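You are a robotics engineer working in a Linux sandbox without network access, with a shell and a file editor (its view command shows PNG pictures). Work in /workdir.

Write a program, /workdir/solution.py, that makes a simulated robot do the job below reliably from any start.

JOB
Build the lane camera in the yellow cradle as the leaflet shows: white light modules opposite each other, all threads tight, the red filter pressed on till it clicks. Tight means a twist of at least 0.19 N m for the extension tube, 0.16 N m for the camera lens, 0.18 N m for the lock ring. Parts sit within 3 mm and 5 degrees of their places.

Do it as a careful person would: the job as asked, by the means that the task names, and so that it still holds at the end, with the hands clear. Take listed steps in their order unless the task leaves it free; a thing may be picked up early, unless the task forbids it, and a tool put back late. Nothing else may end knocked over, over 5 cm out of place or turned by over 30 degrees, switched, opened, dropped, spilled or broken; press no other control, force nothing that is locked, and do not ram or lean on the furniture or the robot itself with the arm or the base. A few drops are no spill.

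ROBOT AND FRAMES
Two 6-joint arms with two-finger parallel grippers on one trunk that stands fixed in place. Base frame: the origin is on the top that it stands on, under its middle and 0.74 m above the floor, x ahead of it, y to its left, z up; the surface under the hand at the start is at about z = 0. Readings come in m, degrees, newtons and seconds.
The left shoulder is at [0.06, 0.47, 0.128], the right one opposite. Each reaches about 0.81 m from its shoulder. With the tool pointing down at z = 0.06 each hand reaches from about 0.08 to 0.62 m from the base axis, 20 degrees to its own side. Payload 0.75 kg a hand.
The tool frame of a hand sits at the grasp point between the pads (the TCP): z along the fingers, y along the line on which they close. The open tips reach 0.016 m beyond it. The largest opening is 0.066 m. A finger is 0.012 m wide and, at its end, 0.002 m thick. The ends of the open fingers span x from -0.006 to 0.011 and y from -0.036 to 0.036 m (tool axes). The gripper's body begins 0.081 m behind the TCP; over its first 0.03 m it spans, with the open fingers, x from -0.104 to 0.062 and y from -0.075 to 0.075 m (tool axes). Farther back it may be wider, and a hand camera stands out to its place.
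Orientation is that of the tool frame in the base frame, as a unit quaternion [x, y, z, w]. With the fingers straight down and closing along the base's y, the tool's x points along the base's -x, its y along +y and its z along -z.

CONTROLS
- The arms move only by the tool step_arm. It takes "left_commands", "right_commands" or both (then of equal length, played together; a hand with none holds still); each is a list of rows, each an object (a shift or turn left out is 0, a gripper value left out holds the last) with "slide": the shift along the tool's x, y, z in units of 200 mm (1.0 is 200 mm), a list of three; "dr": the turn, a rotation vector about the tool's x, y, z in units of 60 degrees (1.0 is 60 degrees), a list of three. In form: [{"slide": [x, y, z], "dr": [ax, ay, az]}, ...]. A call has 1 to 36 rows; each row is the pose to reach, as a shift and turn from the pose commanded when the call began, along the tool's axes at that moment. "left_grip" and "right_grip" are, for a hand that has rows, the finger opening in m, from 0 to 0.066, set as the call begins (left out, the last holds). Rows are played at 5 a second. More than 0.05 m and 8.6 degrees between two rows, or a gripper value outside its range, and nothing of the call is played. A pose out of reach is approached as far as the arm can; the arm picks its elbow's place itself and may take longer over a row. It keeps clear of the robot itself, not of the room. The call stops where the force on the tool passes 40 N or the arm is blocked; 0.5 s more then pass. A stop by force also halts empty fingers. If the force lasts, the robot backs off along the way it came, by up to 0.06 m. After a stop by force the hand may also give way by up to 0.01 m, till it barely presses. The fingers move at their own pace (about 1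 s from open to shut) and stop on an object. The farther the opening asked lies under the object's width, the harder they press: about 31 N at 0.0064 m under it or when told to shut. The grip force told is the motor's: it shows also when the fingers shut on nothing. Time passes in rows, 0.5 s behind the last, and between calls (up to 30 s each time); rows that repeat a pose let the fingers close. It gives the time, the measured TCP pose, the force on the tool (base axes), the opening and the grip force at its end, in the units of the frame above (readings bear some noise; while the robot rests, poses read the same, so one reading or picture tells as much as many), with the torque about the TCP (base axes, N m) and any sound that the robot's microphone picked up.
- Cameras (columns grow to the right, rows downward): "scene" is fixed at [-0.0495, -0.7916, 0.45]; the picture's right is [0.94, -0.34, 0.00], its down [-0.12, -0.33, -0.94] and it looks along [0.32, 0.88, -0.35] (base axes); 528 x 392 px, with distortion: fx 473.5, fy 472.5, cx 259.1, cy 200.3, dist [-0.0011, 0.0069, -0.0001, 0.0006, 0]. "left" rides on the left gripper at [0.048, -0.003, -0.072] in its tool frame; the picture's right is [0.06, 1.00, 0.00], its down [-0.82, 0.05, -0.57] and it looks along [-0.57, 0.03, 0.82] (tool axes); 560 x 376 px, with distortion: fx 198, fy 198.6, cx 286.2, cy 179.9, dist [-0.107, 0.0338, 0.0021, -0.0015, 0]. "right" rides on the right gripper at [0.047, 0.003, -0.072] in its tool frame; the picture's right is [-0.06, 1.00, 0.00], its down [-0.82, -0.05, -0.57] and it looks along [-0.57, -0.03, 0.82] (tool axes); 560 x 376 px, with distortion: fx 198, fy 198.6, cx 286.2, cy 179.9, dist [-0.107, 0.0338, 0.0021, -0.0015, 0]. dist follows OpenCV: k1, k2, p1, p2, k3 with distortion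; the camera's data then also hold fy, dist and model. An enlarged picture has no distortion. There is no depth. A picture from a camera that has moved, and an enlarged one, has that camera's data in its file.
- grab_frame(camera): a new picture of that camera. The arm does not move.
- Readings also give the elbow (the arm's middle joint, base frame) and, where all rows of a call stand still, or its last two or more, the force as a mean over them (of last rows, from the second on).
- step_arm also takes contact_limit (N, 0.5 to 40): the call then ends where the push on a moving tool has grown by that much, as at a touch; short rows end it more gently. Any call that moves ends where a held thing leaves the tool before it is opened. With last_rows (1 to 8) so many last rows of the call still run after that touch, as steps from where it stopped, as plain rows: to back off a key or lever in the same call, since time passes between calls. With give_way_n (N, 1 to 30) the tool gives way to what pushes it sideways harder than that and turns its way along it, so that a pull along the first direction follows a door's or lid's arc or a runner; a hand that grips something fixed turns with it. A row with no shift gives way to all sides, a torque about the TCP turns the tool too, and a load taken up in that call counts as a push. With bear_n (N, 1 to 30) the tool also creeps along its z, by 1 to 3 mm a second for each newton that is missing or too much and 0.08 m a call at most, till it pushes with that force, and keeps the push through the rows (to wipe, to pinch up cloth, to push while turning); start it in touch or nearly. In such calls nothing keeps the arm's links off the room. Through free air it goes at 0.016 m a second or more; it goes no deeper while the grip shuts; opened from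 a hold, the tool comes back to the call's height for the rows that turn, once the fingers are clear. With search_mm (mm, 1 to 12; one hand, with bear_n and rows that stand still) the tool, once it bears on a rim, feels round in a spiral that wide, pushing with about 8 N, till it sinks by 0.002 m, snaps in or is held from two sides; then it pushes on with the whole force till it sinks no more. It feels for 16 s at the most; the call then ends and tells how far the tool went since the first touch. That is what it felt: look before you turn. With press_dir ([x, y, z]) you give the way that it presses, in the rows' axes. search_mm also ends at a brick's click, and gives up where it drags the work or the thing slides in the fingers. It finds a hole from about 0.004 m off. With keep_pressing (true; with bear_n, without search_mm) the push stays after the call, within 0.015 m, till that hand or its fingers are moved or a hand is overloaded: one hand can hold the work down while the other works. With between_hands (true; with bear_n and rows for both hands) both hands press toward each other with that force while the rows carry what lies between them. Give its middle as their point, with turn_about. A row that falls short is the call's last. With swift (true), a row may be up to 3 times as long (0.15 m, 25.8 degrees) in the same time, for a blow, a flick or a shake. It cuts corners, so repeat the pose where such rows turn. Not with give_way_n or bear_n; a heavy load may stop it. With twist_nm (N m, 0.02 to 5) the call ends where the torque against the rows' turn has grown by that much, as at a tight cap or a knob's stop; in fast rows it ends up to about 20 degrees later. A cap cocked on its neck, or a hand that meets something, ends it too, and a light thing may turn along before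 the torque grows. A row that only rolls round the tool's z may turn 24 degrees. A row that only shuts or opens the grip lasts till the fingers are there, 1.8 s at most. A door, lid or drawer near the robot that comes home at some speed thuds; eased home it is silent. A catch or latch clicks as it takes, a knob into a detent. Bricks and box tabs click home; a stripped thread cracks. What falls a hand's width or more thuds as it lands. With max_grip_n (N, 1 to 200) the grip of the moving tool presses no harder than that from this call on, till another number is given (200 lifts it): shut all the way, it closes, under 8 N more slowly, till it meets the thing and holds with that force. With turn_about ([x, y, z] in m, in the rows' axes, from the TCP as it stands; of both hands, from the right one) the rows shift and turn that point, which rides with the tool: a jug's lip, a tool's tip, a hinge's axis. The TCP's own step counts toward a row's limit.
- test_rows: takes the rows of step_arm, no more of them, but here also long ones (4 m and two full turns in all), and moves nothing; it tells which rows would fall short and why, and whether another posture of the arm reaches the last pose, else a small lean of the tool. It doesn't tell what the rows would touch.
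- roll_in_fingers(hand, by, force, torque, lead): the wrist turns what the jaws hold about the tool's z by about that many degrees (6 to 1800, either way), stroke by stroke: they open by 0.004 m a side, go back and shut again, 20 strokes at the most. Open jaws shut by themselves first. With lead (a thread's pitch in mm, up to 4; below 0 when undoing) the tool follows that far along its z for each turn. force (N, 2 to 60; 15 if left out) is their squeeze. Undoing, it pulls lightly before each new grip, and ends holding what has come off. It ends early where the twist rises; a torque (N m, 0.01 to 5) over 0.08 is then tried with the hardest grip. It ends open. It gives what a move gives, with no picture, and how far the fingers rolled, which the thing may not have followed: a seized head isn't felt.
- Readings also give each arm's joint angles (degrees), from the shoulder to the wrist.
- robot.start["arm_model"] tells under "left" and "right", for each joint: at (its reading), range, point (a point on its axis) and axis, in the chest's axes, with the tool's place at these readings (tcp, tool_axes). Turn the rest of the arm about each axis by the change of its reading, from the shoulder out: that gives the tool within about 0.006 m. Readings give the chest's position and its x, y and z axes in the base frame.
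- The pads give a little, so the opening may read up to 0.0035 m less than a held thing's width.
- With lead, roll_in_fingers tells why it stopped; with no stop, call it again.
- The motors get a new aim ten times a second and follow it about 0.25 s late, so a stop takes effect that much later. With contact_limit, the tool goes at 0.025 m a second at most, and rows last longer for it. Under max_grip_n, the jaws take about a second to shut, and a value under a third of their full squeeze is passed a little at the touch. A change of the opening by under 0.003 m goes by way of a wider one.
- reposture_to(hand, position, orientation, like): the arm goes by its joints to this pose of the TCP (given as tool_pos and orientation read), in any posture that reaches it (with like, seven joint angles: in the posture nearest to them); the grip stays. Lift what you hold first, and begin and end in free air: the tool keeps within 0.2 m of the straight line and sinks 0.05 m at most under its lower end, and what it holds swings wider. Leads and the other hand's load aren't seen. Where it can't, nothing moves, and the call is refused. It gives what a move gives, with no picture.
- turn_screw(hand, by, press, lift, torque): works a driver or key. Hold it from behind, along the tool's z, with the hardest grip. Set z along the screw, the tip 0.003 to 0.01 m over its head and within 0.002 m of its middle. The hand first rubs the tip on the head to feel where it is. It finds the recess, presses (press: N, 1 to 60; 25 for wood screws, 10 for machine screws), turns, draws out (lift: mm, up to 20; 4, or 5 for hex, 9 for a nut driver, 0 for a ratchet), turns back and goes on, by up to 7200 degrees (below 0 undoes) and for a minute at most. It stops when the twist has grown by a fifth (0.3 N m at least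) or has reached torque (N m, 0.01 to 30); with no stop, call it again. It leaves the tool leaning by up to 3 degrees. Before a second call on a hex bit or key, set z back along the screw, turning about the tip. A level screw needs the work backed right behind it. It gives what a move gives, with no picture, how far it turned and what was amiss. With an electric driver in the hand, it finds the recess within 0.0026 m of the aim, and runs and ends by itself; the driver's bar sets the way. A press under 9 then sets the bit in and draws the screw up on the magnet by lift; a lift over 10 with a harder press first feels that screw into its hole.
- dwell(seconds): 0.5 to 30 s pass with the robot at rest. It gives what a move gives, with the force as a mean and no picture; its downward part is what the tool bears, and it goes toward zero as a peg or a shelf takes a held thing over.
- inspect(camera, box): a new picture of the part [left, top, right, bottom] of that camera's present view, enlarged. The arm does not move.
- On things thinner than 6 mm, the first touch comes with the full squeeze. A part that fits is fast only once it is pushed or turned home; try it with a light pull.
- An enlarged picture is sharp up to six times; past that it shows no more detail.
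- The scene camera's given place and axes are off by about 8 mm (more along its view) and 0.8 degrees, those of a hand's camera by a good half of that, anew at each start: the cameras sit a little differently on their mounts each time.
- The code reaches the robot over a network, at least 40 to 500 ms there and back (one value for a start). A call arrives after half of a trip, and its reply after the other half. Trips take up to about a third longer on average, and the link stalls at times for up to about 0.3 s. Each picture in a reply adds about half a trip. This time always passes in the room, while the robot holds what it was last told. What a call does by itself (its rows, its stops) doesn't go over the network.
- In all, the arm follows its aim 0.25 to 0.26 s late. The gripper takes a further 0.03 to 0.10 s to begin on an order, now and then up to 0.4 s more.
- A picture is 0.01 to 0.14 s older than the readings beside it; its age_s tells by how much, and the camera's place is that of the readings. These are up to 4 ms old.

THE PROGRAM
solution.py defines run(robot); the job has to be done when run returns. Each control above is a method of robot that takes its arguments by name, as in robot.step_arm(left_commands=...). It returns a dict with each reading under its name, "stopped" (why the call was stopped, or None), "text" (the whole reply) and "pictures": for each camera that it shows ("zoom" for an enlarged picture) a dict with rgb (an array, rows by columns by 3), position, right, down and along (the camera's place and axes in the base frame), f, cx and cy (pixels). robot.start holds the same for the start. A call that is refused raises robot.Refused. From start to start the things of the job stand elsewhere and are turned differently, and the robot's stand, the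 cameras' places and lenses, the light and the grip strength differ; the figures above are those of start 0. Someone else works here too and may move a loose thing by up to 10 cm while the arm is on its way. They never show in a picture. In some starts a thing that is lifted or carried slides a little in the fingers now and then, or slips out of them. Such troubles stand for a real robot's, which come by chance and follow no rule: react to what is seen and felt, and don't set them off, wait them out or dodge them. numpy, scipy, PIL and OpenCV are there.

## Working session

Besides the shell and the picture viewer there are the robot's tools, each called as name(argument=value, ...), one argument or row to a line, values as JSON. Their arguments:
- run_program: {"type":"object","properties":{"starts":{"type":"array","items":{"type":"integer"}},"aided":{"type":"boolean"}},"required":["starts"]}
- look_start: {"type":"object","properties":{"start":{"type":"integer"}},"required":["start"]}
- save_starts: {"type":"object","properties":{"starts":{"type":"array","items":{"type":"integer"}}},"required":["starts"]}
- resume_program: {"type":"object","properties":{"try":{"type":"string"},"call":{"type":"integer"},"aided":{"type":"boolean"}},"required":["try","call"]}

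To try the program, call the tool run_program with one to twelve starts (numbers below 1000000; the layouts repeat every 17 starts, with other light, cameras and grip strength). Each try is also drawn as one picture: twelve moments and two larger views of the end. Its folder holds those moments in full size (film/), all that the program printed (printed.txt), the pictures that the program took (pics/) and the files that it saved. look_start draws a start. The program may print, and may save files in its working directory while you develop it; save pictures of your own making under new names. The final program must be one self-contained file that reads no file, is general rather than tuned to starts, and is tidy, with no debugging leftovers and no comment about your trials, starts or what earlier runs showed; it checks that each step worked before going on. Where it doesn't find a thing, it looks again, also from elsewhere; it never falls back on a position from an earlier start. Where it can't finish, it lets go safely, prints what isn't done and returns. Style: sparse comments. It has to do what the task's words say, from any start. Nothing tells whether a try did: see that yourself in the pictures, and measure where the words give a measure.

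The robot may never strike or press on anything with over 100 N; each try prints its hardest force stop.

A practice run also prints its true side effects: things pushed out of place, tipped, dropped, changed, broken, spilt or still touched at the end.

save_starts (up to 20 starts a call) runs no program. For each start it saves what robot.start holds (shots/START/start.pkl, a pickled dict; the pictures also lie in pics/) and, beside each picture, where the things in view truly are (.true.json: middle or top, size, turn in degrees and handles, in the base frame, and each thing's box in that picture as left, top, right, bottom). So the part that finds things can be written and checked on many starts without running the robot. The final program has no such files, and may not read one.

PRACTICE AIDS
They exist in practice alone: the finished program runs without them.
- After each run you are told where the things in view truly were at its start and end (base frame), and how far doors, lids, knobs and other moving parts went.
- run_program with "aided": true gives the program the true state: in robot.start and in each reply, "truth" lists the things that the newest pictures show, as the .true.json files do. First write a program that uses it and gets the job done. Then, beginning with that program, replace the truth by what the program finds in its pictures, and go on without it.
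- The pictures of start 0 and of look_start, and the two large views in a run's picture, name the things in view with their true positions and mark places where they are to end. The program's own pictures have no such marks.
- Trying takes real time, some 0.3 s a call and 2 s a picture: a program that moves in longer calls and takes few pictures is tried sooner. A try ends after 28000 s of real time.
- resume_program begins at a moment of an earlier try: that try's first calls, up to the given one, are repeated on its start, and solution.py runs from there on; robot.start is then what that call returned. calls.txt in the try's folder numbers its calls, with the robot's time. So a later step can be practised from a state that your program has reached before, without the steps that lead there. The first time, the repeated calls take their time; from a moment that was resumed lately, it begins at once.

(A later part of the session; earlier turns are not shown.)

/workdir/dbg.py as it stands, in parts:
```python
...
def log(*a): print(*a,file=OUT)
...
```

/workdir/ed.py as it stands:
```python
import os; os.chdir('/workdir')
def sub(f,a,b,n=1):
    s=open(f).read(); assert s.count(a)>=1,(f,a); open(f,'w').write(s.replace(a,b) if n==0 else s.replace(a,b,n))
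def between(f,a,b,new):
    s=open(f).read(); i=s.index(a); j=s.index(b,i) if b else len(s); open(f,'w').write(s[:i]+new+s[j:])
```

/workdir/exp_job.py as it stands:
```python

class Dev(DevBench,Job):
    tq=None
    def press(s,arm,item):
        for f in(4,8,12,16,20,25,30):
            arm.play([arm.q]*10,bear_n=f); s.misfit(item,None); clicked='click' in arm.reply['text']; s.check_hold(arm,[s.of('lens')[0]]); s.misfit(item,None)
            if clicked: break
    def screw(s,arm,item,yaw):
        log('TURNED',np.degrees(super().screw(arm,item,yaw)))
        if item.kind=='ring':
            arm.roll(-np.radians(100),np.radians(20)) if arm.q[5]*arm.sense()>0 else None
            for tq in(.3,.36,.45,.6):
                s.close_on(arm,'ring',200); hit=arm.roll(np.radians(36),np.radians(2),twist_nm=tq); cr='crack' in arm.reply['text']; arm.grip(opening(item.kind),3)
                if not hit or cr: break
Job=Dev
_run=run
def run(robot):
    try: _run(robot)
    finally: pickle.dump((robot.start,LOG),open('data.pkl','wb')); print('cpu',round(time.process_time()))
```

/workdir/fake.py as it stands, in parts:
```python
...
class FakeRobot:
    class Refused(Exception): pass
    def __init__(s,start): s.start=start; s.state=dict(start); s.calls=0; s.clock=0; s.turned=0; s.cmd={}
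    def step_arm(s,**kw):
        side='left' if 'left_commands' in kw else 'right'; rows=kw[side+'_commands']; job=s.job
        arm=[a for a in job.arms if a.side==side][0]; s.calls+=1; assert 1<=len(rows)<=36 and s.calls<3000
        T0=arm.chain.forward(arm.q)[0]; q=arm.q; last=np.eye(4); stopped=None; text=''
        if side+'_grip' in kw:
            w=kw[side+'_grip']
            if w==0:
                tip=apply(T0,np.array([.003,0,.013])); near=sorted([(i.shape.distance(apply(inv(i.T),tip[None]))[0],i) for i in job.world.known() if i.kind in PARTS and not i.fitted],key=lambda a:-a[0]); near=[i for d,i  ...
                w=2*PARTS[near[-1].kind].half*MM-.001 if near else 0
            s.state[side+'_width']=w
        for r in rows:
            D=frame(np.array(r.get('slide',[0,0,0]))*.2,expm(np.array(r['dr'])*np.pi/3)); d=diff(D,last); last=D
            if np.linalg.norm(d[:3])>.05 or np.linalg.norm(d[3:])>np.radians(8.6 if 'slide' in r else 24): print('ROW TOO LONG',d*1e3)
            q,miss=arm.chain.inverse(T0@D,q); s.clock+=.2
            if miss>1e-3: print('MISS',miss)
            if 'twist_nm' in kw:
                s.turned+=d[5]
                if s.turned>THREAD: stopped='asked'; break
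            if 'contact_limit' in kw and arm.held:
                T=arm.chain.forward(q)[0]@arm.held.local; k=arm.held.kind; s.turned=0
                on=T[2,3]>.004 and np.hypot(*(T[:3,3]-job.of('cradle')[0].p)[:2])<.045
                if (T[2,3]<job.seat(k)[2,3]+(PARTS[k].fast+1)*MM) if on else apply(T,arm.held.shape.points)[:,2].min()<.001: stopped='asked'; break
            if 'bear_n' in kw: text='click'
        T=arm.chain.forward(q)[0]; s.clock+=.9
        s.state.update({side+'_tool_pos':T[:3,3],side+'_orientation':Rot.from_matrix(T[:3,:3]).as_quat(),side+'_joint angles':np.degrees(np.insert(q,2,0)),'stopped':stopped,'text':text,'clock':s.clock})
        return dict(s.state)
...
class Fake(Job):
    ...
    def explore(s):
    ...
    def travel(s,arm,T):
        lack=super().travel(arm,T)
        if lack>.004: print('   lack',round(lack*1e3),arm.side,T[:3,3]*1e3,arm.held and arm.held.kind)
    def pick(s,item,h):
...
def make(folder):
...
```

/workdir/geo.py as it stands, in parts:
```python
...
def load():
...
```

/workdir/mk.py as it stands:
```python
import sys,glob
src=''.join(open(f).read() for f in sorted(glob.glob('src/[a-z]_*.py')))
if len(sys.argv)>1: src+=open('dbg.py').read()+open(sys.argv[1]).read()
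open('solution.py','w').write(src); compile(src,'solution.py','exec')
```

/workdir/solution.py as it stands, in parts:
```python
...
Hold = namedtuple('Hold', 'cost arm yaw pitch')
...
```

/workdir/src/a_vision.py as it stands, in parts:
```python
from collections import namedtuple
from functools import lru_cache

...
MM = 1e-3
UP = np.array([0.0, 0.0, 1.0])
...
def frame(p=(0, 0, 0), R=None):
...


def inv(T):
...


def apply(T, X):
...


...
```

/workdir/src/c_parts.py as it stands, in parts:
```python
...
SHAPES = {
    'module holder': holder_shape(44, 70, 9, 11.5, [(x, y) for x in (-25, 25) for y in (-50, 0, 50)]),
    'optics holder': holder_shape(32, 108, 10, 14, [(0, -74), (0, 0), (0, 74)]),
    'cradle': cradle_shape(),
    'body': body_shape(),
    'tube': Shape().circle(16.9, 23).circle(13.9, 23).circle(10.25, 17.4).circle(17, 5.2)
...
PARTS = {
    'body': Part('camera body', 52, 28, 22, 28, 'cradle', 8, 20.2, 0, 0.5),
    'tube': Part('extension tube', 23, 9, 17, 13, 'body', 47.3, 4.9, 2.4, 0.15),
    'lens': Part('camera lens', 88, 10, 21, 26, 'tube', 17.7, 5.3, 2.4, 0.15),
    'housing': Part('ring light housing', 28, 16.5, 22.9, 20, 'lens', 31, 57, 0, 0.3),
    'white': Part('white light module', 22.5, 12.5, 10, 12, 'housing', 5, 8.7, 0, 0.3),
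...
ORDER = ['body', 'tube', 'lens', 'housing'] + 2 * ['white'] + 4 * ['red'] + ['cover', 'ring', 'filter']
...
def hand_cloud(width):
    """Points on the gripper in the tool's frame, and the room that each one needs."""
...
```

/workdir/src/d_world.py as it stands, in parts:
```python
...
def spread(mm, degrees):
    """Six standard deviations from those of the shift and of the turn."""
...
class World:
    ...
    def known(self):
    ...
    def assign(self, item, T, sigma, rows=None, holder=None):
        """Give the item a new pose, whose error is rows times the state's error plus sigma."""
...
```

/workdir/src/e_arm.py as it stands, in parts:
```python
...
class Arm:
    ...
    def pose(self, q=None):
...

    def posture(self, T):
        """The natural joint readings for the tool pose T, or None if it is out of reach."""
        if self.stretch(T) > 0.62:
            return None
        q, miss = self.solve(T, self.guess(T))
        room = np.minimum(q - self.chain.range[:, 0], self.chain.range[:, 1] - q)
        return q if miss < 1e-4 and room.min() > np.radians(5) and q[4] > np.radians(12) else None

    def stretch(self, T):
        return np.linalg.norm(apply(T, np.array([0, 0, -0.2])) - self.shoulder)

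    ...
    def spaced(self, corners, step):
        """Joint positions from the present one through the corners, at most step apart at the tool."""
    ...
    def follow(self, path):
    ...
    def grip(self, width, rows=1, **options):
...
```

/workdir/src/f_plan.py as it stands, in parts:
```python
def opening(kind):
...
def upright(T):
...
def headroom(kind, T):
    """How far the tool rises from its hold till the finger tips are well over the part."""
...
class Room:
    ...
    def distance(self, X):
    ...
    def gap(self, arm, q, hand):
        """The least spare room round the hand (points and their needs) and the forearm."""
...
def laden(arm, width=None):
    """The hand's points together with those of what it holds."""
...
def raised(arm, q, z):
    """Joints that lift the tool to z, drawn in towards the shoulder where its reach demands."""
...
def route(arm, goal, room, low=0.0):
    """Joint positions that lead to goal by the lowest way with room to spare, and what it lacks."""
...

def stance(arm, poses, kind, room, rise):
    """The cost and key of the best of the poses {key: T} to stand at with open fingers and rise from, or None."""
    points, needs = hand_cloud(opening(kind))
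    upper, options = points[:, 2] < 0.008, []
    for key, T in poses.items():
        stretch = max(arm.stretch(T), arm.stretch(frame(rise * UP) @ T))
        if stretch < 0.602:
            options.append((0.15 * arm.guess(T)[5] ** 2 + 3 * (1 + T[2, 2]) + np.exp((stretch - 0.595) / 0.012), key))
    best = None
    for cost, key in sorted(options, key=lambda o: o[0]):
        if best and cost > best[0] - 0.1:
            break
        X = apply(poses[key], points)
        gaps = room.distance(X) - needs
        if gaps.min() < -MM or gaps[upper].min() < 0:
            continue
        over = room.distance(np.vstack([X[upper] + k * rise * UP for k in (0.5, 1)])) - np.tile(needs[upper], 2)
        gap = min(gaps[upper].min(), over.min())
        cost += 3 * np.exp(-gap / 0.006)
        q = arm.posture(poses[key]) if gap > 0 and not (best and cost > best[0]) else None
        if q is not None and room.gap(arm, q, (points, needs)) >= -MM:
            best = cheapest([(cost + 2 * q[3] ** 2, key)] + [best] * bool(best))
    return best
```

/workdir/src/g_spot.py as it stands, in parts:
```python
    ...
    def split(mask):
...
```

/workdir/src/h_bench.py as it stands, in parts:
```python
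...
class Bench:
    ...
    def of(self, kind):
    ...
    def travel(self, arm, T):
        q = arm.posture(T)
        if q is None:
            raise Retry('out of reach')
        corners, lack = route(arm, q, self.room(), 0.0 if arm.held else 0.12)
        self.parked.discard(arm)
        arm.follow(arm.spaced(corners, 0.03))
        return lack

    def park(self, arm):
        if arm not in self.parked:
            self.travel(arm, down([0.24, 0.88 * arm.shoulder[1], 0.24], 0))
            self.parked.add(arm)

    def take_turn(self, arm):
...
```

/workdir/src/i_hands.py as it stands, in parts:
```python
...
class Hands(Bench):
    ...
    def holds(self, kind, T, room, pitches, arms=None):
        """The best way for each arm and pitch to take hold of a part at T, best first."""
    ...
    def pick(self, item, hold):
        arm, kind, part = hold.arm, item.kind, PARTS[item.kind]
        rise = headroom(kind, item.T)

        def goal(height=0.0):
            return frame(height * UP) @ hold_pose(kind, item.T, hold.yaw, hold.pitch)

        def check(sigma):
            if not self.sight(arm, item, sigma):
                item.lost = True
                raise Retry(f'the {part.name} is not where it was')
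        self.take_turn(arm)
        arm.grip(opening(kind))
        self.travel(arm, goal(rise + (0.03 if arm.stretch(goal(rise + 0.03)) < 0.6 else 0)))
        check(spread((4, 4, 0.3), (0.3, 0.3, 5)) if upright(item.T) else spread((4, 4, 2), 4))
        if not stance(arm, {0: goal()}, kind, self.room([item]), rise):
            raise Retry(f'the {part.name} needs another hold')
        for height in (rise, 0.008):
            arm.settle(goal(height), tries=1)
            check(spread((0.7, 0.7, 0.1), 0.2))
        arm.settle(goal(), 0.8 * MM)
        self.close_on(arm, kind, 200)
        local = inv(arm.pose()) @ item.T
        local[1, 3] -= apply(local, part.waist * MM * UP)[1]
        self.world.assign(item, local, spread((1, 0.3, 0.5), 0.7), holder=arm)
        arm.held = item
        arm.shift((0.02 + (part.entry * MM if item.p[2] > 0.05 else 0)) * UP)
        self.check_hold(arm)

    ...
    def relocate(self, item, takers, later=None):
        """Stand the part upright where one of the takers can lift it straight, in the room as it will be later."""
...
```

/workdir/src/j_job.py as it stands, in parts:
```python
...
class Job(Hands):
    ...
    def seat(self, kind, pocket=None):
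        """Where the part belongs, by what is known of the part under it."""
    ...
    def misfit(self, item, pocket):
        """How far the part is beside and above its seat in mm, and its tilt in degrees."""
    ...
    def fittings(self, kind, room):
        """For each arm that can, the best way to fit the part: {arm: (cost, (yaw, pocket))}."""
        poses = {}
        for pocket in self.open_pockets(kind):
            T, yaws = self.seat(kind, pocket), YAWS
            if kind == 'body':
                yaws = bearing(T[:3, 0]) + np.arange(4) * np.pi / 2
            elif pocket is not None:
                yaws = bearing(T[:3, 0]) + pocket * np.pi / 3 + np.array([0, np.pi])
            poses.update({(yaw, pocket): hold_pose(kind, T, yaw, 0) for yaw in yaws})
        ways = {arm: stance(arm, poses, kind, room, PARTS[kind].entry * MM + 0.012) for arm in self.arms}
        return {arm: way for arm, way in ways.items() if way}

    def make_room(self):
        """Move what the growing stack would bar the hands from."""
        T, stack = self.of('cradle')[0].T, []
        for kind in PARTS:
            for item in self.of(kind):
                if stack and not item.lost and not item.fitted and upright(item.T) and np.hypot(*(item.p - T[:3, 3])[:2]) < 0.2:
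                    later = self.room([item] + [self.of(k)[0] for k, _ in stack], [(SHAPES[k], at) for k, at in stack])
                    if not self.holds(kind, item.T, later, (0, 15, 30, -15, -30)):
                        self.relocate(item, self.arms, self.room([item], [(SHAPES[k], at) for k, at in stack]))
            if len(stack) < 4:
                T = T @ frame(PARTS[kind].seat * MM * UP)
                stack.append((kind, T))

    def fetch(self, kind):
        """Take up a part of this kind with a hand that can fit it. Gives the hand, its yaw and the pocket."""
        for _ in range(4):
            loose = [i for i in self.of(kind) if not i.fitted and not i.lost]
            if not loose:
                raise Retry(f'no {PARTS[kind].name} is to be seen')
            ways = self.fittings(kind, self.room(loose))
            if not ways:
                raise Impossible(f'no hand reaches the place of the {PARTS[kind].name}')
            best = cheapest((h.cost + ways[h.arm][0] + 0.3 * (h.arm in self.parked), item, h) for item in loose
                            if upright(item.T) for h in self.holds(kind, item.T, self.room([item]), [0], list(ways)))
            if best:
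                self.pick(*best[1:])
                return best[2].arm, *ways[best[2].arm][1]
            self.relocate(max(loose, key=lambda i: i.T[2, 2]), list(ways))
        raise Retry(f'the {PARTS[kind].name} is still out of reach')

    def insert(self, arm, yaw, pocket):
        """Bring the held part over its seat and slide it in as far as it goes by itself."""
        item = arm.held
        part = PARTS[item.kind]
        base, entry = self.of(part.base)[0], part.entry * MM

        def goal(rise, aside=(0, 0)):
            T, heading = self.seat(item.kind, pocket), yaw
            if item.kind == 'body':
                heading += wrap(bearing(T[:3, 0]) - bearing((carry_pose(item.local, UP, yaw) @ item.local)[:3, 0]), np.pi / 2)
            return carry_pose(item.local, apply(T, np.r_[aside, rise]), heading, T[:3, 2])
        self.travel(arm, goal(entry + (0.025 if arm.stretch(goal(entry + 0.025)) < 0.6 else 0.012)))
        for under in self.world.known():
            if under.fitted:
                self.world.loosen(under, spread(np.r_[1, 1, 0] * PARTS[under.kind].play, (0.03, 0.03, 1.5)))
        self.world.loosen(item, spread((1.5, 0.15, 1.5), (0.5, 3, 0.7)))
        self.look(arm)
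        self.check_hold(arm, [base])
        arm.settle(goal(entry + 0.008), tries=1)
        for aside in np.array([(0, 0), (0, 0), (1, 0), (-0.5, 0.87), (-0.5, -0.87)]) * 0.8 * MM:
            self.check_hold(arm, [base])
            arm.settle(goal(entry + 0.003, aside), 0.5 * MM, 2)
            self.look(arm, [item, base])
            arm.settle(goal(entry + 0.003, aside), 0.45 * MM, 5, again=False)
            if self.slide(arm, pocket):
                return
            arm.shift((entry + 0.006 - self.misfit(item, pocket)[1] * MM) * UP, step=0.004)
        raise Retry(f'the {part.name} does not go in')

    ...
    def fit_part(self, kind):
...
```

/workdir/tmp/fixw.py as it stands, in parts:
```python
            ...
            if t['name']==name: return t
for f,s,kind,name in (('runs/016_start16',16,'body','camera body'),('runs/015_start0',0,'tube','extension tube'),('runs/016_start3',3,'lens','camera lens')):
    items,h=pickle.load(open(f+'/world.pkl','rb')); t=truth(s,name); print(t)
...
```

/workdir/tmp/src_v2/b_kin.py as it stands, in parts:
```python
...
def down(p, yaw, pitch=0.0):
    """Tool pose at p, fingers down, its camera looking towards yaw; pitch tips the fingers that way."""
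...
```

View /workdir/runs/016_start16/map.png

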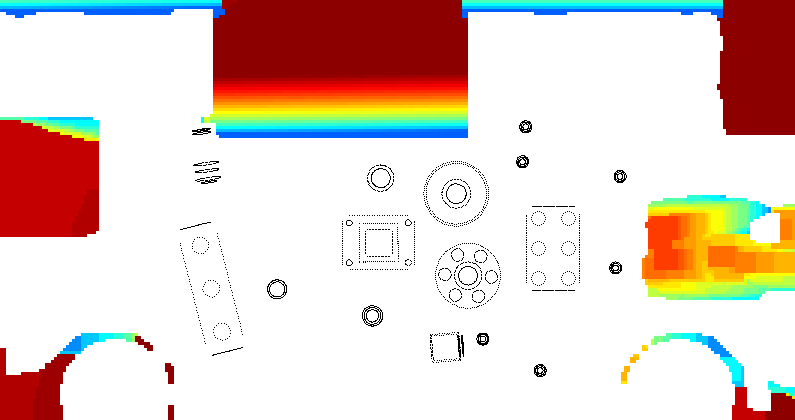

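```bash
cd /workdir && python3 - <<'E'
exec(open('ed.py').read())
f='src/j_job.py'
between(f,"    def make_room(","    def fetch(",'''    def make_room(self):
        """Move what the growing stack would bar the hands from."""
        places, stack = {'cradle': self.of('cradle')[0].T}, []
        top = down(apply(places['cradle'], 0.19 * UP), 0)
        takers = [arm for arm in self.arms if arm.stretch(top) < 0.6] or self.arms
        for kind, part in PARTS.items():
            gone = [item for k in places for item in self.of(k) if k in PARTS]
            for item in self.of(kind) if stack else ():
                if not item.lost and upright(item.T) and np.hypot(*(item.p - top[:3, 3])[:2]) < 0.2:
                    now, later = ((self.holds(kind, item.T, room, (0, 15, -15, 30, -30)) + [Hold(9, *3 * [None])])[0].cost
                                  for room in (self.room([item]), self.room([item] + gone, stack)))
                    if later > max(now + 0.5, 1.2):
                        with suppress(Impossible):
                            self.relocate(item, takers, self.room([item], stack))
            places[kind] = places[part.base] @ frame(part.seat * MM * UP)
            stack.append((SHAPES[kind], places[kind]))

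''')
sub('src/a_vision.py',"from functools import","from contextlib import suppress\nfrom functools import")
f='src/e_arm.py'
sub(f,"def posture(self, T):","def posture(self, T, bend=15):")
sub(f,'''"""The natural joint readings for the tool pose T, or None if it is out of reach."""''','''"""The natural joint readings for the tool pose T, or None if it is out of reach or bends the wrist too little."""''')
sub(f,"q[4] > np.radians(12)","q[4] > np.radians(bend)")
sub('src/h_bench.py',"        q = arm.posture(T)\n        if q is None:\n            raise","        q = arm.posture(T, 0)\n        if q is None:\n            raise")
sub('fake.py',"""        lack=super().travel(arm,T)
        if lack>.004: print('   lack',round(lack*1e3),arm.side,T[:3,3]*1e3,arm.held and arm.held.kind)""","""        s.robot.qs=[]; lack=super().travel(arm,T); room=s.room(); g=min(room.gap(arm,q,laden(arm)) for q in s.robot.qs)
        if g<.006: print('   gap',round(g*1e3),'lack',round(lack*1e3),arm.side,T[:3,3]*1e3,arm.held and arm.held.kind)""")
sub('fake.py',"s.clock+=.2\n","s.clock+=.2; s.qs.append(q)\n")
sub('fake.py',"s.cmd={}","s.qs=[]")
E
sed -i "s#(('runs/016_start16',16,'body','camera body'),#(#" tmp/fixw.py
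python3 - <<'E'
import pickle,numpy as np
f='/workdir/runs/015_start0/world.pkl'; items,h=pickle.load(open(f,'rb'))
for i,(k,T,l) in enumerate(items):
    if T[2,2]<.9: print(k,T[:3,3])
E
(timeout 550 python3 fake.py runs/016_start14 runs/016_start2 runs/017_start9 runs/016_start4 > tmp/f9.txt 2>&1 &) ; timeout 550 python3 fake.py runs/016_start16 runs/015_start0 runs/017_start8 runs/016_start6 > tmp/f8.txt 2>&1; sleep 25; cat tmp/f8.txt tmp/f9.txt
```

```text
red [ 0.4499733 -0.3002197  0.0126635]
===== runs/016_start16
 pick ring [421.  28.  -0.] left 0.4 [315.  15.]
  down ring [355. 210.   0.] [0. 0. 1.]
 pick lens [414. 315.  19.] left 0.6 [ 8. 20.]
  down lens [132. 128.  21.] [ 1. -1.  0.]
 pick lens [132. 128.  22.] left 0.9 [-60. -40.]
  down lens [145. 105.   0.] [0. 0. 1.]
  down housing [145.  90.   0.] [0. 0. 1.]
 pick white [ 423. -371.    0.] right 0.2 [ 15. -15.]
  down white [130. 120.   0.] [0. 0. 1.]
 pick red [ 271. -364.    0.] right 0.8 [ 60. -30.]
  down red [130. 120.   0.] [0. 0. 1.]
 pick red [ 506. -214.    0.] right 0.2 [30. 15.]
  down red [130. 120.   0.] [0. 0. 1.]
  down cover [130. 105.   0.] [0. 0. 1.]
cpu 44 calls 360 clock 814 pics 189
===== runs/015_start0
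  down white [130. 105.   0.] [0. 0. 1.]
 pick red [ 490. -253.    0.] right 0.4 [15. 15.]
  down red [130. 120.   0.] [0. 0. 1.]
 pick red [ 450. -300.   13.] right 1.4 [ 19. -40.]
Trying again: out of reach
 pick red [ 450. -300.   13.] right 1.4 [ 19. -40.]
Trying again: out of reach
 pick red [ 450. -300.   13.] right 1.4 [ 19. -40.]
Trying again: out of reach
 pick red [ 450. -300.   13.] right 1.4 [ 19. -40.]
Trying again: out of reach
 pick red [ 450. -300.   13.] right 1.4 [ 19. -40.]
Trying again: out of reach
 pick red [ 450. -300.   13.] right 1.4 [ 19. -40.]
Trying again: out of reach
 pick red [ 450. -300.   13.] right 1.4 [ 19. -40.]
Trying again: out of reach
 pick red [ 450. -300.   13.] right 1.4 [ 19. -40.]
Trying again: out of reach
FAIL Impossible('repeated tries have failed')
cpu 23 calls 209 clock 464 pics 106
===== runs/017_start8
   gap 0 lack 0 left [188.  54.  80.] None
  down white [130.  90.   0.] [0. 0. 1.]
 pick red [ 376. -298.    0.] right 0.2 [ 30. -15.]
  down red [145. -45.   0.] [0. 0. 1.]
 pick red [233.  15.   1.] right 0.5 [75. 30.]
  down red [160. -45.   0.] [0. 0. 1.]
  down red [160. -45.   0.] [0. 0. 1.]
  down cover [160. -45.   0.] [0. 0. 1.]
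cpu 40 calls 323 clock 744 pics 168
===== runs/016_start6
  down filter [160. -15.   0.] [0. 0. 1.]
   gap 0 lack 0 left [216. 164.  80.] None
 pick red [ 190. -125.    0.] right 0.2 [ 90. -15.]
  down red [160. 120.   0.] [0. 0. 1.]
 pick red [270. 379.   0.] left 1.2 [330.  15.]
  down red [160. 120.   0.] [0. 0. 1.]
 pick red [455.  23.   0.] left 1.0 [315.  30.]
  down red [160. 120.   0.] [0. 0. 1.]
 pick ring [303. 174.  -0.] left 0.7 [315. -15.]
  down ring [160. 120.   0.] [0. 0. 1.]
cpu 35 calls 315 clock 690 pics 168
===== runs/016_start14
  down white [ 100. -105.    0.] [0. 0. 1.]
  down lens [ 87. 143.  21.] [ 1. -1.  0.]
 pick lens [ 87. 143.  22.] left 1.1 [-60. -40.]
  down lens [100. 120.   0.] [0. 0. 1.]
   gap 0 lack 0 right [ 100. -102.   81.] None
 pick red [416.  78.   1.] left 1.8 [180.   0.]
 pick red [ 323. -420.    0.] right 1.4 [ 45. -30.]
  down red [ 130. -120.    0.] [0. 0. 1.]
 pick ring [274.  91.  -0.] left 1.2 [ 60. -15.]
  down ring [ 130. -120.    0.] [0. 0. 1.]
 pick filter [590. 191.  -0.] left 0.6 [330.  30.]
  down filter [ 130. -120.    0.] [0. 0. 1.]
cpu 49 calls 334 clock 763 pics 175
===== runs/016_start2
 pick white [ 573. -167.   -0.] right 0.2 [30. 15.]
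  down white [160. -30.   0.] [0. 0. 1.]
  down white [160. -30.   0.] [0. 0. 1.]
  down red [160. -45.   0.] [0. 0. 1.]
  down red [160. -45.   0.] [0. 0. 1.]
  down red [160. -45.   0.] [0. 0. 1.]
 pick red [ 56. -70.   0.] right 1.3 [90. 15.]
  down red [160. -45.   0.] [0. 0. 1.]
 pick cover [397. -15.  -1.] left 3.3 [180.   0.]
   gap 6 lack 0 left [394. -15.  42.] None
   gap 6 lack 9 left [307.  77. 207.] cover
cpu 36 calls 337 clock 767 pics 175
===== runs/017_start9
 pick ring [412.  21.  -0.] left 0.4 [315.  15.]
  down ring [ 235. -135.    0.] [0. 0. 1.]
   gap 0 lack 0 right [ 163. -339.   80.] None
 pick white [222. -51.   0.] right 0.7 [60. 30.]
  down white [115. 120.   0.] [0. 0. 1.]
 pick red [326.  81.   0.] left 0.6 [300.  30.]
  down red [115. 120.   0.] [0. 0. 1.]
 pick filter [225.  59.   0.] right 1.8 [180.   0.]
   gap 6 lack 0 right [314. -18. 209.] filter
cpu 35 calls 294 clock 652 pics 154
===== runs/016_start4
 pick white [423. 140.   0.] left 0.2 [315.  15.]
  down white [370. 240.   0.] [0. 0. 1.]
  down white [460. 420.   0.] [0. 0. 1.]
  down red [160. -45.   0.] [0. 0. 1.]
 pick red [431. -63.   0.] right 0.5 [45. 30.]
  down red [160. -30.   0.] [0. 0. 1.]
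  down red [160. -45.   0.] [0. 0. 1.]
  down cover [160. -45.   0.] [0. 0. 1.]
 pick filter [568. 369.  -0.] left 1.3 [ 60. -30.]
  down filter [490. 435.   0.] [0. 0. 1.]
cpu 42 calls 345 clock 776 pics 182
```

```bash
cd /workdir && python3 - <<'E'
exec(open('ed.py').read())
sub('src/f_plan.py' if 'def stance' in open('src/f_plan.py').read() else 'src/e_arm.py',"        if q is not None and room.gap(arm, q, (points, needs)) >= -MM:","        if q is not None and room.gap(arm, q, (points, needs)) >= -MM and arm.reaches(frame(rise * UP) @ poses[key]):")
sub('src/e_arm.py',"    def stretch(self, T):","    def reaches(self, T):\n        return self.stretch(T) < 0.602 and self.posture(T, 0) is not None\n\n    def stretch(self, T):")
sub('src/i_hands.py',"(0.03 if arm.stretch(goal(rise + 0.03)) < 0.6 else 0)","0.03 * arm.reaches(goal(rise + 0.03))")
sub('src/j_job.py',"(0.025 if arm.stretch(goal(entry + 0.025)) < 0.6 else 0.012)","(0.025 if arm.reaches(goal(entry + 0.025)) else 0.012)")
sub('fake.py',"g=min(room.gap(arm,q,laden(arm)) for q in s.robot.qs)","gs=[room.gap(arm,q,laden(arm)) for q in s.robot.qs]; g=min(gs)")
sub('fake.py',"arm.held and arm.held.kind)\n","arm.held and arm.held.kind,np.array(gs)*1e3,arm.pose(s.robot.qs[np.argmin(gs)])[:3,3]*1e3)\n")
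E
(timeout 550 python3 fake.py runs/017_start9 > tmp/f9.txt 2>&1 &) ; timeout 550 python3 fake.py runs/015_start0  > tmp/f8.txt 2>&1; sleep 3; cat tmp/f8.txt tmp/f9.txt
```

```text
===== runs/015_start0
  down white [130. 105.   0.] [0. 0. 1.]
 pick red [ 490. -253.    0.] right 0.4 [15. 15.]
  down red [130. 120.   0.] [0. 0. 1.]
 pick red [ 450. -300.   13.] right 1.4 [ 19. -40.]
  down red [130. 120.   0.] [0. 0. 1.]
   gap 4 lack 16 right [133. 115.  40.] red [ 10.   4.   4.  10.  21.  29.  36.  18.  17.  15.  15.  18.  22.  24.  33.  43.  53.  65.  78.  72.  60.  52.  47.  47.  50.  56.  65.  76.  81.  83.  88.  95. 103. 113.  99.  87.  74.  62.  52.
  44.  38.  28.  25.  19.  13.] [ 495. -281.   89.]
  down cover [130. 105.   0.] [0. 0. 1.]
cpu 39 calls 311 clock 713 pics 161
===== runs/017_start9
 pick ring [412.  21.  -0.] left 0.4 [315.  15.]
  down ring [ 235. -135.    0.] [0. 0. 1.]
   gap 0 lack 0 right [ 163. -339.   80.] None [  0.  18.  35.  45.  67.  90. 114. 139. 163. 145. 130. 102.  78.  52.  44.  33.  25.  20.] [314. -17. 177.]
 pick white [222. -51.   0.] right 0.7 [60. 30.]
  down white [115. 120.   0.] [0. 0. 1.]
 pick red [326.  81.   0.] left 0.6 [300.  30.]
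  down red [115. 120.   0.] [0. 0. 1.]
 pick filter [225.  59.   0.] right 1.8 [180.   0.]
   gap 6 lack 0 right [314. -18. 209.] filter [ 6. 15. 26. 28. 40. 49. 43. 37. 31. 37. 33. 39. 34. 31. 28. 26. 26. 26. 27. 28. 29. 30. 31. 31.] [222.  61.  69.]
cpu 37 calls 294 clock 652 pics 154
```

```bash
cd /workdir && cat > tmp/dg.py <<'E'
import sys; sys.argv=['x']
exec(open('fake.py').read().split("if __name__")[0])
j=make('runs/017_start9'); j.explore()
for k in ORDER[:4]: j.fit_part(k)
arm=j.arms[1]; print(arm.pose()[:3,3]*1e3,arm.width,[(i.kind,i.p*1e3) for i in j.world.known() if i.fitted])
room=j.room(); pts,needs=laden(arm); X=apply(arm.pose(),pts); g=room.distance(X)-needs; print(g.min()*1e3,pts[g.argmin()]*1e3,X[g.argmin()]*1e3)
q=arm.posture(down([.163,-.339,.08],np.radians(15))); c,l=route(arm,q,room,.12); print([arm.pose(x)[:3,3]*1e3 for x in c],l)
for q in arm.spaced(c,.005)[:12]: print(arm.pose(q)[:3,3]*1e3,room.gap(arm,q,(pts,needs))*1e3)
E
python3 tmp/dg.py
```

```text
[314. -18. 159.] 0.057800000000000004 [('body', array([312., -20.,   8.])), ('tube', array([312., -20.,  55.])), ('lens', array([312., -20.,  73.])), ('housing', array([312., -20., 104.]))]
12.195739133080506 [ 3. 29. 16.] [287.  -6. 144.]
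[array([314., -18., 195.]), array([ 163., -339.,  195.]), array([ 163., -339.,   80.])] 0.0
[314. -18. 164.] 12.80626103914076
[314. -17. 168.] 12.812812901250231
[314. -17. 173.] 12.894345760881807
[314. -17. 177.] 12.922251063077354
[314. -17. 182.] 13.875568701345493
[314. -17. 186.] 15.988161576844146
[314. -18. 191.] 18.883895527841396
[314. -18. 195.] 22.262909990281837
[313. -22. 198.] 24.166186827247046
[312. -25. 201.] 26.30470847754658
[311. -29. 204.] 28.734261035800195
[310. -33. 207.] 31.344682898401718
```

```bash
cd /workdir && python3 - <<'E'
exec(open('ed.py').read())
sub('src/h_bench.py',"    def park(self, arm):",'''    def rise_clear(self, arm):
        """Lift the empty hand till its fingers are free to open and shut."""
        room, q = self.room(), arm.q
        for _ in range(8):
            if min(room.gap(arm, q, hand_cloud(width)) for width in (0.0, 0.033, 0.066)) > 0.004:
                break
            q = raised(arm, q, arm.pose(q)[2, 3] + 0.015)
        if q is not arm.q:
            arm.follow(arm.spaced([q], 0.02))

    def park(self, arm):''')
sub('src/i_hands.py',"        self.take_turn(arm)\n        arm.grip(opening(kind))","        self.take_turn(arm)\n        self.rise_clear(arm)\n        arm.grip(opening(kind))")
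sub('src/j_job.py',"stance(arm, poses, kind, room, PARTS[kind].entry * MM + 0.012) for arm in self.arms}","stance(arm, poses, kind, room, rise) for arm in self.arms}")
sub('src/j_job.py',"        poses = {}\n","        poses, rise = {}, max(PARTS[kind].entry * MM + 0.012, headroom(kind, np.eye(4)))\n")
sub('exp_job.py',"class Dev(DevBench,Job):\n    tq=None\n","""class Dev(DevBench,Job):
    tq=None
    def slide(s,arm,pocket):
        ok=super().slide(arm,pocket); k=arm.held.kind
        if not ok and k in('white','red','cover'):
            b,left,_=s.misfit(arm.held,pocket); ok=b<2.5 and left<PARTS[k].entry-3.5; log('    LENIENT',ok)
        return ok
    def confirm(s,arm,item,pocket):
        try: super().confirm(arm,item,pocket)
        except Retry:
            if item.kind in('body','tube','lens','housing'): raise
            base=s.of(PARTS[item.kind].base)[0]; s.world.assign(item,inv(base.T)@s.seat(item.kind,pocket),spread(.5,.5),holder=base); s.pockets[pocket]=item.kind
""")
E
grep -n "THREAD" src/*.py; (timeout 550 python3 fake.py runs/017_start9 runs/016_start2 > tmp/f9.txt 2>&1 &) ; timeout 550 python3 fake.py runs/016_start16 runs/017_start8 > tmp/f8.txt 2>&1; sleep 3; cat tmp/f8.txt tmp/f9.txt | grep -v "down\|pick"
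```

```text
src/c_parts.py:79:THREAD = np.radians(1080)
src/j_job.py:135:            T = self.seat(kind) @ frame(part.fast * max(1 - turned / THREAD, 0) * MM * UP)
src/j_job.py:148:            if turned > 2.5 * THREAD:
===== runs/016_start16
cpu 46 calls 361 clock 815 pics 189
===== runs/017_start8
cpu 44 calls 326 clock 748 pics 168
===== runs/017_start9
   gap 6 lack 0 right [314. -18. 209.] filter [ 6. 15. 26. 28. 40. 49. 43. 37. 31. 37. 33. 39. 34. 31. 28. 26. 26. 26. 27. 28. 29. 30. 31. 31.] [222.  61.  69.]
cpu 36 calls 297 clock 654 pics 154
===== runs/016_start2
   gap 6 lack 0 left [394. -15.  42.] None [28. 30. 29. 28. 28. 29. 32. 35. 38. 31. 26. 21. 15. 10.  6.] [394. -15.  42.]
   gap 6 lack 9 left [307.  77. 207.] cover [ 9. 18.  6.  7. 21. 19. 18. 18. 18. 20. 21. 22. 24. 25. 26. 24. 24. 24. 25. 25. 25. 25. 25. 25.] [383.   1. 118.]
cpu 41 calls 339 clock 769 pics 175
```

```bash
cd /workdir && sed -i 's/^Job=Dev/HARD=2000\nJob=Dev/' exp_job.py && python3 mk.py exp_job.py && python3 -c "import solution"
```

```text
(no output)
```

run_program(
  starts=[9,8,1,5,16,10],
  aided=true,
)

```text
start 9: the program ran to its end; ended at 1329 s after 929 calls; force stops 0; side effects: none; picture: runs/018_start9/film.png
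truly, at the start (base frame, m): camera body middle [0.404, 0.146, 0.026], turned 34.0 degrees; ring light housing middle [0.144, -0.159, 0.014], turned -48.0 degrees; white light module middle [0.221, -0.052, 0.011], turned -130.0 degrees; red light module middle [0.322, 0.08, 0.011], turned -173.0 degrees; red light module middle [0.434, -0.367, 0.011], turned 172.0 degrees; white light module middle [0.162, -0.34, 0.011], turned 90.0 degrees; red light module middle [0.288, -0.155, 0.011], turned -174.0 degrees; red light module middle [0.508, -0.277, 0.011], turned 50.0 degrees; window cover middle [0.413, -0.155, 0.008], turned -87.0 degrees; extension tube middle [0.311, 0.344, 0.012], turned 47.0 degrees; camera lens middle [0.126, 0.0, 0.044], turned -75.0 degrees; lock ring middle [0.408, 0.022, 0.007], turned -171.0 degrees; red filter middle [0.222, 0.057, 0.009], turned -22.0 degrees; leaflet middle [0.6, -0.001, 0.133], turned -89.0 degrees; optics holder middle [0.32, 0.23, 0.005], turned -90.0 degrees; module holder middle [0.3, -0.31, 0.005], turned -90.0 degrees
truly, at the end (base frame, m): camera body middle [0.31, -0.02, 0.034], turned 0.0 degrees; ring light housing middle [0.311, -0.02, 0.118], turned -84.0 degrees; white light module middle [0.342, 0.002, 0.119], turned 173.0 degrees; red light module middle [0.113, 0.117, 0.011], turned 162.0 degrees; red light module middle [0.315, -0.059, 0.119], turned -105.0 degrees; white light module middle [0.28, -0.043, 0.119], turned 107.0 degrees; red light module middle [0.484, -0.36, 0.01], turned -75.0 degrees; red light module middle [0.276, -0.005, 0.119], turned -73.0 degrees; window cover middle [0.413, -0.155, 0.008], turned -87.0 degrees; extension tube middle [0.31, -0.02, 0.067], turned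 10.0 degrees; camera lens middle [0.31, -0.02, 0.117], turned -58.0 degrees; lock ring middle [0.233, -0.134, 0.007], turned 160.0 degrees; red filter middle [0.222, 0.057, 0.009], turned -22.0 degrees; steel nest pin middle [0.246, -0.486, 0.041], turned -90.0 degrees; steel nest pin middle [0.3, -0.486, 0.041], turned -90.0 degrees; brass datum pin middle [0.354, -0.486, 0.041], turned -90.0 degrees
Trying again: the red light module has shifted in the fingers
Trying again: stopped in row 8 (right hand): the arm was blocked (hand on something outside); the commanded pose is now the measured one
Trying again: stopped in row 7 (right hand): the arm was blocked; the commanded pose is now the measured one
Trying again: the red light module does not go in
Trying again: the red light module does not go in
Trying again: the red light module does not go in
Trying again: the red light module does not go in
Trying again: the red light module does not go in
Giving up: repeated tries have failed. Not fitted: red light module, red light module, window cover, lock ring, red filter
cpu 223

start 8: the program ran to its end; ended at 1238 s after 661 calls; force stops 0; side effects: none; picture: runs/018_start8/film.png
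truly, at the start (base frame, m): camera body middle [0.437, 0.057, 0.026], turned 21.0 degrees; ring light housing middle [0.153, 0.167, 0.014], turned 54.0 degrees; white light module middle [0.133, -0.164, 0.011], turned 176.0 degrees; red light module middle [0.377, -0.29, 0.011], turned -80.0 degrees; red light module middle [0.233, 0.019, 0.011], turned 161.0 degrees; white light module middle [0.19, 0.06, 0.011], turned 8.0 degrees; red light module middle [0.176, -0.27, 0.011], turned 163.0 degrees; red light module middle [0.096, -0.084, 0.011], turned -24.0 degrees; window cover middle [0.328, -0.075, 0.008], turned -94.0 degrees; extension tube middle [0.439, 0.239, 0.012], turned 130.0 degrees; camera lens middle [0.229, 0.409, 0.044], turned -148.0 degrees; lock ring middle [0.302, 0.211, 0.007], turned -74.0 degrees; red filter middle [0.301, 0.391, 0.009], turned 95.0 degrees; module holder middle [0.3, -0.21, 0.005], turned -90.0 degrees; optics holder middle [0.32, 0.33, 0.005], turned -90.0 degrees; leaflet middle [0.589, 0.08, 0.133], turned -90.0 degrees
truly, at the end (base frame, m): camera body middle [0.31, 0.08, 0.034], turned 90.0 degrees; ring light housing middle [0.31, 0.08, 0.118], turned 54.0 degrees; white light module middle [0.326, 0.046, 0.119], turned -176.0 degrees; red light module middle [0.348, 0.076, 0.119], turned 32.0 degrees; red light module middle [0.272, 0.084, 0.119], turned -117.0 degrees; white light module middle [0.294, 0.115, 0.119], turned 78.0 degrees; red light module middle [0.288, 0.049, 0.119], turned 109.0 degrees; red light module middle [0.333, 0.111, 0.119], turned -76.0 degrees; window cover middle [0.31, 0.08, 0.14], turned 152.0 degrees; extension tube middle [0.31, 0.08, 0.067], turned -140.0 degrees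; camera lens middle [0.31, 0.08, 0.117], turned -172.0 degrees; lock ring middle [0.31, 0.08, 0.154], turned 113.0 degrees; red filter middle [0.31, 0.08, 0.165], turned 127.0 degrees; steel nest pin middle [0.246, -0.386, 0.041], turned -90.0 degrees; steel nest pin middle [0.3, -0.44, 0.041], turned -90.0 degrees; steel nest pin middle [0.3, -0.386, 0.041], turned -90.0 degrees
Trying again: the red light module is not where it was
The camera is built.
cpu 178

start 1: the program ran to its end; ended at 546 s after 331 calls; force stops 8, the hardest at 52 N; side effects: none; picture: runs/018_start1/film.png
truly, at the start (base frame, m): camera body middle [0.203, 0.154, 0.026], turned -50.0 degrees; ring light housing middle [0.091, -0.152, 0.014], turned 83.0 degrees; white light module middle [0.156, -0.344, 0.011], turned 74.0 degrees; red light module middle [0.105, -0.28, 0.011], turned -26.0 degrees; red light module middle [0.174, 0.033, 0.011], turned -110.0 degrees; white light module middle [0.214, -0.065, 0.011], turned 61.0 degrees; red light module middle [0.438, -0.273, 0.011], turned 133.0 degrees; red light module middle [0.378, -0.223, 0.011], turned 132.0 degrees; window cover middle [0.337, -0.109, 0.008], turned -94.0 degrees; extension tube middle [0.378, 0.042, 0.012], turned -160.0 degrees; camera lens middle [0.383, 0.175, 0.044], turned -66.0 degrees; lock ring middle [0.131, -0.024, 0.007], turned -2.0 degrees; red filter middle [0.099, 0.184, 0.009], turned -152.0 degrees; leaflet middle [0.543, 0.027, 0.133], turned -92.0 degrees; module holder middle [0.25, -0.26, 0.005], turned -90.0 degrees; optics holder middle [0.27, 0.28, 0.005], turned -90.0 degrees
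truly, at the end (base frame, m): camera body middle [0.26, 0.03, 0.034], turned -91.0 degrees; ring light housing middle [0.091, -0.152, 0.014], turned 83.0 degrees; white light module middle [0.156, -0.344, 0.011], turned 74.0 degrees; red light module middle [0.105, -0.28, 0.011], turned -26.0 degrees; red light module middle [0.104, 0.09, 0.011], turned -140.0 degrees; white light module middle [0.214, -0.065, 0.011], turned 61.0 degrees; red light module middle [0.438, -0.273, 0.011], turned 133.0 degrees; red light module middle [0.378, -0.223, 0.011], turned 132.0 degrees; window cover middle [0.337, -0.109, 0.008], turned -94.0 degrees; extension tube middle [0.26, 0.03, 0.067], turned -153.0 degrees; camera lens middle [0.26, 0.03, 0.117], turned -59.0 degrees; lock ring middle [0.131, -0.024, 0.007], turned -2.0 degrees; red filter middle [0.099, 0.184, 0.009], turned -152.0 degrees; steel nest pin middle [0.25, -0.436, 0.041], turned -90.0 degrees; steel nest pin middle [0.196, -0.436, 0.041], turned -90.0 degrees; brass datum pin middle [0.304, -0.436, 0.041], turned -90.0 degrees
Trying again: stopped in row 4 (right hand): the force on the tool passed its limit at 47 N (the readings are from after the stop); the commanded pose is now the measured one
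Trying again: stopped in row 4 (right hand): the force on the tool passed its limit at 42 N (the readings are from after the stop); the commanded pose is now the measured one
Trying again: stopped in row 1 (right hand): the force on the tool passed its limit at 46 N (the readings are from after the stop); the commanded pose is now the measured one
Trying again: stopped in row 4 (right hand): the force on the tool passed its limit at 46 N (the readings are from after the stop); the commanded pose is now the measured one
Trying again: stopped in row 4 (right hand): the force on the tool passed its limit at 46 N (the readings are from after the stop); the commanded pose is now the measured one
Trying again: stopped in row 4 (right hand): the force on the tool passed its limit at 46 N (the readings are from after the stop); the commanded pose is now the measured one
Trying again: stopped in row 4 (right hand): the force on the tool passed its limit at 46 N (the readings are from after the stop); the commanded pose is now the measured one
Trying again: stopped in row 4 (right hand): the force on the tool passed its limit at 52 N (the readings are from after the stop); the commanded pose is now the measured one
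Giving up: repeated tries have failed. Not fitted: ring light housing, white light module, white light module, red light module, red light module, red light module, red light module, window cover, lock ring, red filter
cpu 79

start 5: the program ran to its end; ended at 1439 s after 718 calls; force stops 0; side effects: none; picture: runs/018_start5/film.png
truly, at the start (base frame, m): camera body middle [0.385, 0.183, 0.026], turned 22.0 degrees; ring light housing middle [0.142, -0.053, 0.014], turned -91.0 degrees; white light module middle [0.034, -0.109, 0.011], turned 146.0 degrees; red light module middle [0.368, -0.243, 0.011], turned -78.0 degrees; red light module middle [0.109, -0.284, 0.011], turned 135.0 degrees; white light module middle [0.335, 0.098, 0.011], turned 40.0 degrees; red light module middle [0.415, -0.273, 0.011], turned 38.0 degrees; red light module middle [0.261, -0.372, 0.011], turned -171.0 degrees; window cover middle [0.339, -0.101, 0.008], turned -86.0 degrees; extension tube middle [0.252, 0.384, 0.012], turned 104.0 degrees; camera lens middle [0.268, 0.154, 0.044], turned -151.0 degrees; lock ring middle [0.096, 0.115, 0.007], turned -22.0 degrees; red filter middle [0.348, 0.013, 0.009], turned 51.0 degrees; leaflet middle [0.539, 0.03, 0.133], turned -90.0 degrees; module holder middle [0.25, -0.26, 0.005], turned -90.0 degrees; optics holder middle [0.27, 0.28, 0.005], turned -90.0 degrees
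truly, at the end (base frame, m): camera body middle [0.26, 0.03, 0.034], turned 0.0 degrees; ring light housing middle [0.26, 0.03, 0.118], turned -93.0 degrees; white light module middle [0.258, -0.008, 0.119], turned 158.0 degrees; red light module middle [0.226, 0.013, 0.119], turned 88.0 degrees; white light module middle [0.262, 0.069, 0.119], turned 8.0 degrees; red light module middle [0.228, 0.051, 0.119], turned -15.0 degrees; red light module middle [0.295, 0.047, 0.119], turned -51.0 degrees; window cover middle [0.26, 0.029, 0.14], turned -41.0 degrees; extension tube middle [0.26, 0.03, 0.067], turned 74.0 degrees; camera lens middle [0.26, 0.03, 0.117], turned -159.0 degrees; lock ring middle [0.26, 0.03, 0.154], turned -31.0 degrees; red filter middle [0.26, 0.03, 0.165], turned 38.0 degrees; steel nest pin middle [0.25, -0.436, 0.041], turned -90.0 degrees; steel nest pin middle [0.196, -0.436, 0.041], turned -90.0 degrees; brass datum pin middle [0.304, -0.436, 0.041], turned -90.0 degrees; steel nest pin middle [0.25, -0.49, 0.041], turned -90.0 degrees
The camera is built.
cpu 169

start 16: the program ran to its end; ended at 1544 s after 888 calls; force stops 0; side effects: none; picture: runs/018_start16/film.png
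truly, at the start (base frame, m): camera body middle [0.14, -0.074, 0.026], turned -173.0 degrees; ring light housing middle [0.255, -0.118, 0.014], turned -93.0 degrees; white light module middle [0.42, -0.371, 0.011], turned 54.0 degrees; red light module middle [0.268, -0.364, 0.011], turned 70.0 degrees; red light module middle [0.444, -0.209, 0.011], turned 3.0 degrees; white light module middle [0.097, -0.238, 0.011], turned -112.0 degrees; red light module middle [0.15, -0.143, 0.011], turned -94.0 degrees; red light module middle [0.502, -0.215, 0.011], turned 91.0 degrees; window cover middle [0.391, -0.099, 0.008], turned -102.0 degrees; extension tube middle [0.189, 0.041, 0.012], turned 107.0 degrees; camera lens middle [0.45, 0.313, 0.019], turned 102.0 degrees; lock ring middle [0.417, 0.027, 0.007], turned -84.0 degrees; red filter middle [0.233, 0.199, 0.009], turned 138.0 degrees; module holder middle [0.3, -0.26, 0.005], turned -90.0 degrees; brass datum pin middle [0.354, -0.436, 0.041], turned -90.0 degrees; steel nest pin middle [0.3, -0.436, 0.041], turned -90.0 degrees
truly, at the end (base frame, m): camera body middle [0.173, 0.177, 0.022], turned 66.0 degrees; ring light housing middle [0.255, -0.118, 0.014], turned -93.0 degrees; white light module middle [0.42, -0.371, 0.011], turned 54.0 degrees; red light module middle [0.268, -0.364, 0.011], turned 70.0 degrees; red light module middle [0.444, -0.209, 0.011], turned 3.0 degrees; white light module middle [0.097, -0.238, 0.011], turned -112.0 degrees; red light module middle [0.15, -0.143, 0.011], turned -94.0 degrees; window cover middle [0.391, -0.099, 0.008], turned -102.0 degrees; extension tube middle [0.16, 0.148, 0.022], turned 156.0 degrees; camera lens middle [0.329, 0.027, 0.042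], turned -90.0 degrees; lock ring middle [0.351, 0.208, 0.007], turned -85.0 degrees; red filter middle [0.228, 0.216, 0.009], turned 124.0 degrees; steel nest pin middle [0.246, -0.436, 0.041], turned -90.0 degrees; steel nest pin middle [0.3, -0.436, 0.041], turned -90.0 degrees; steel nest pin middle [0.3, -0.49, 0.041], turned -90.0 degrees; brass datum pin middle [0.354, -0.436, 0.041], turned -90.0 degrees
Trying again: the extension tube is not where it was
Trying again: the camera lens does not go in
Trying again: no camera lens is to be seen
Trying again: the camera lens does not stand in its thread
Trying again: the camera lens is not where it was
Trying again: no camera lens is to be seen
Trying again: no camera lens is to be seen
Trying again: no camera lens is to be seen
Trying again: no camera lens is to be seen
Giving up: repeated tries have failed. Not fitted: camera lens, ring light housing, white light module, white light module, red light module, red light module, red light module, red light module, window cover, lock ring, red filter
cpu 417

start 10: the program ran to its end; ended at 448 s after 301 calls; force stops 0; side effects: none; picture: runs/018_start10/film.png
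truly, at the start (base frame, m): camera body middle [0.247, 0.243, 0.026], turned 45.0 degrees; ring light housing middle [0.119, 0.189, 0.014], turned 66.0 degrees; white light module middle [0.317, -0.114, 0.011], turned -143.0 degrees; red light module middle [0.256, -0.069, 0.011], turned 46.0 degrees; red light module middle [0.445, -0.029, 0.011], turned -118.0 degrees; white light module middle [0.346, -0.316, 0.011], turned 141.0 degrees; red light module middle [0.251, -0.022, 0.011], turned 103.0 degrees; window cover middle [0.405, 0.19, 0.008], turned 11.0 degrees; extension tube middle [0.394, -0.018, 0.012], turned 67.0 degrees; camera lens middle [0.123, 0.338, 0.044], turned -85.0 degrees; lock ring middle [0.189, 0.06, 0.007], turned 85.0 degrees; red filter middle [0.41, 0.089, 0.009], turned -112.0 degrees; module holder middle [0.3, -0.21, 0.005], turned -90.0 degrees; optics holder middle [0.32, 0.33, 0.005], turned -90.0 degrees; leaflet middle [0.589, 0.08, 0.133], turned -90.0 degrees; brass datum pin middle [0.354, -0.386, 0.041], turned -90.0 degrees
truly, at the end (base frame, m): camera body middle [0.31, 0.08, 0.034], turned 0.0 degrees; ring light housing middle [0.119, 0.189, 0.014], turned 66.0 degrees; white light module middle [0.317, -0.114, 0.011], turned -143.0 degrees; red light module middle [0.256, -0.069, 0.011], turned 46.0 degrees; red light module middle [0.445, -0.029, 0.011], turned -118.0 degrees; white light module middle [0.346, -0.316, 0.011], turned 141.0 degrees; red light module middle [0.081, -0.143, 0.011], turned -86.0 degrees; red light module middle [0.251, -0.022, 0.011], turned 103.0 degrees; window cover middle [0.405, 0.19, 0.008], turned 11.0 degrees; extension tube middle [0.31, 0.08, 0.067], turned -104.0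 degrees; camera lens middle [0.127, 0.337, 0.044], turned -85.0 degrees; lock ring middle [0.189, 0.06, 0.007], turned 85.0 degrees; red filter middle [0.147, -0.043, 0.009], turned -127.0 degrees; steel nest pin middle [0.246, -0.386, 0.041], turned -90.0 degrees; steel nest pin middle [0.3, -0.44, 0.041], turned -90.0 degrees; steel nest pin middle [0.3, -0.386, 0.041], turned -90.0 degrees
Trying again: the fingers did not close on the camera lens
Trying again: the fingers did not close on the camera lens
Trying again: the fingers did not close on the camera lens
Trying again: the fingers did not close on the camera lens
Trying again: the fingers did not close on the camera lens
Trying again: the fingers did not close on the camera lens
Trying again: the fingers did not close on the camera lens
Trying again: the fingers did not close on the camera lens
Giving up: repeated tries have failed. Not fitted: camera lens, ring light housing, white light module, white light module, red light module, red light module, red light module, red light module, window cover, lock ring, red filter
cpu 68
```

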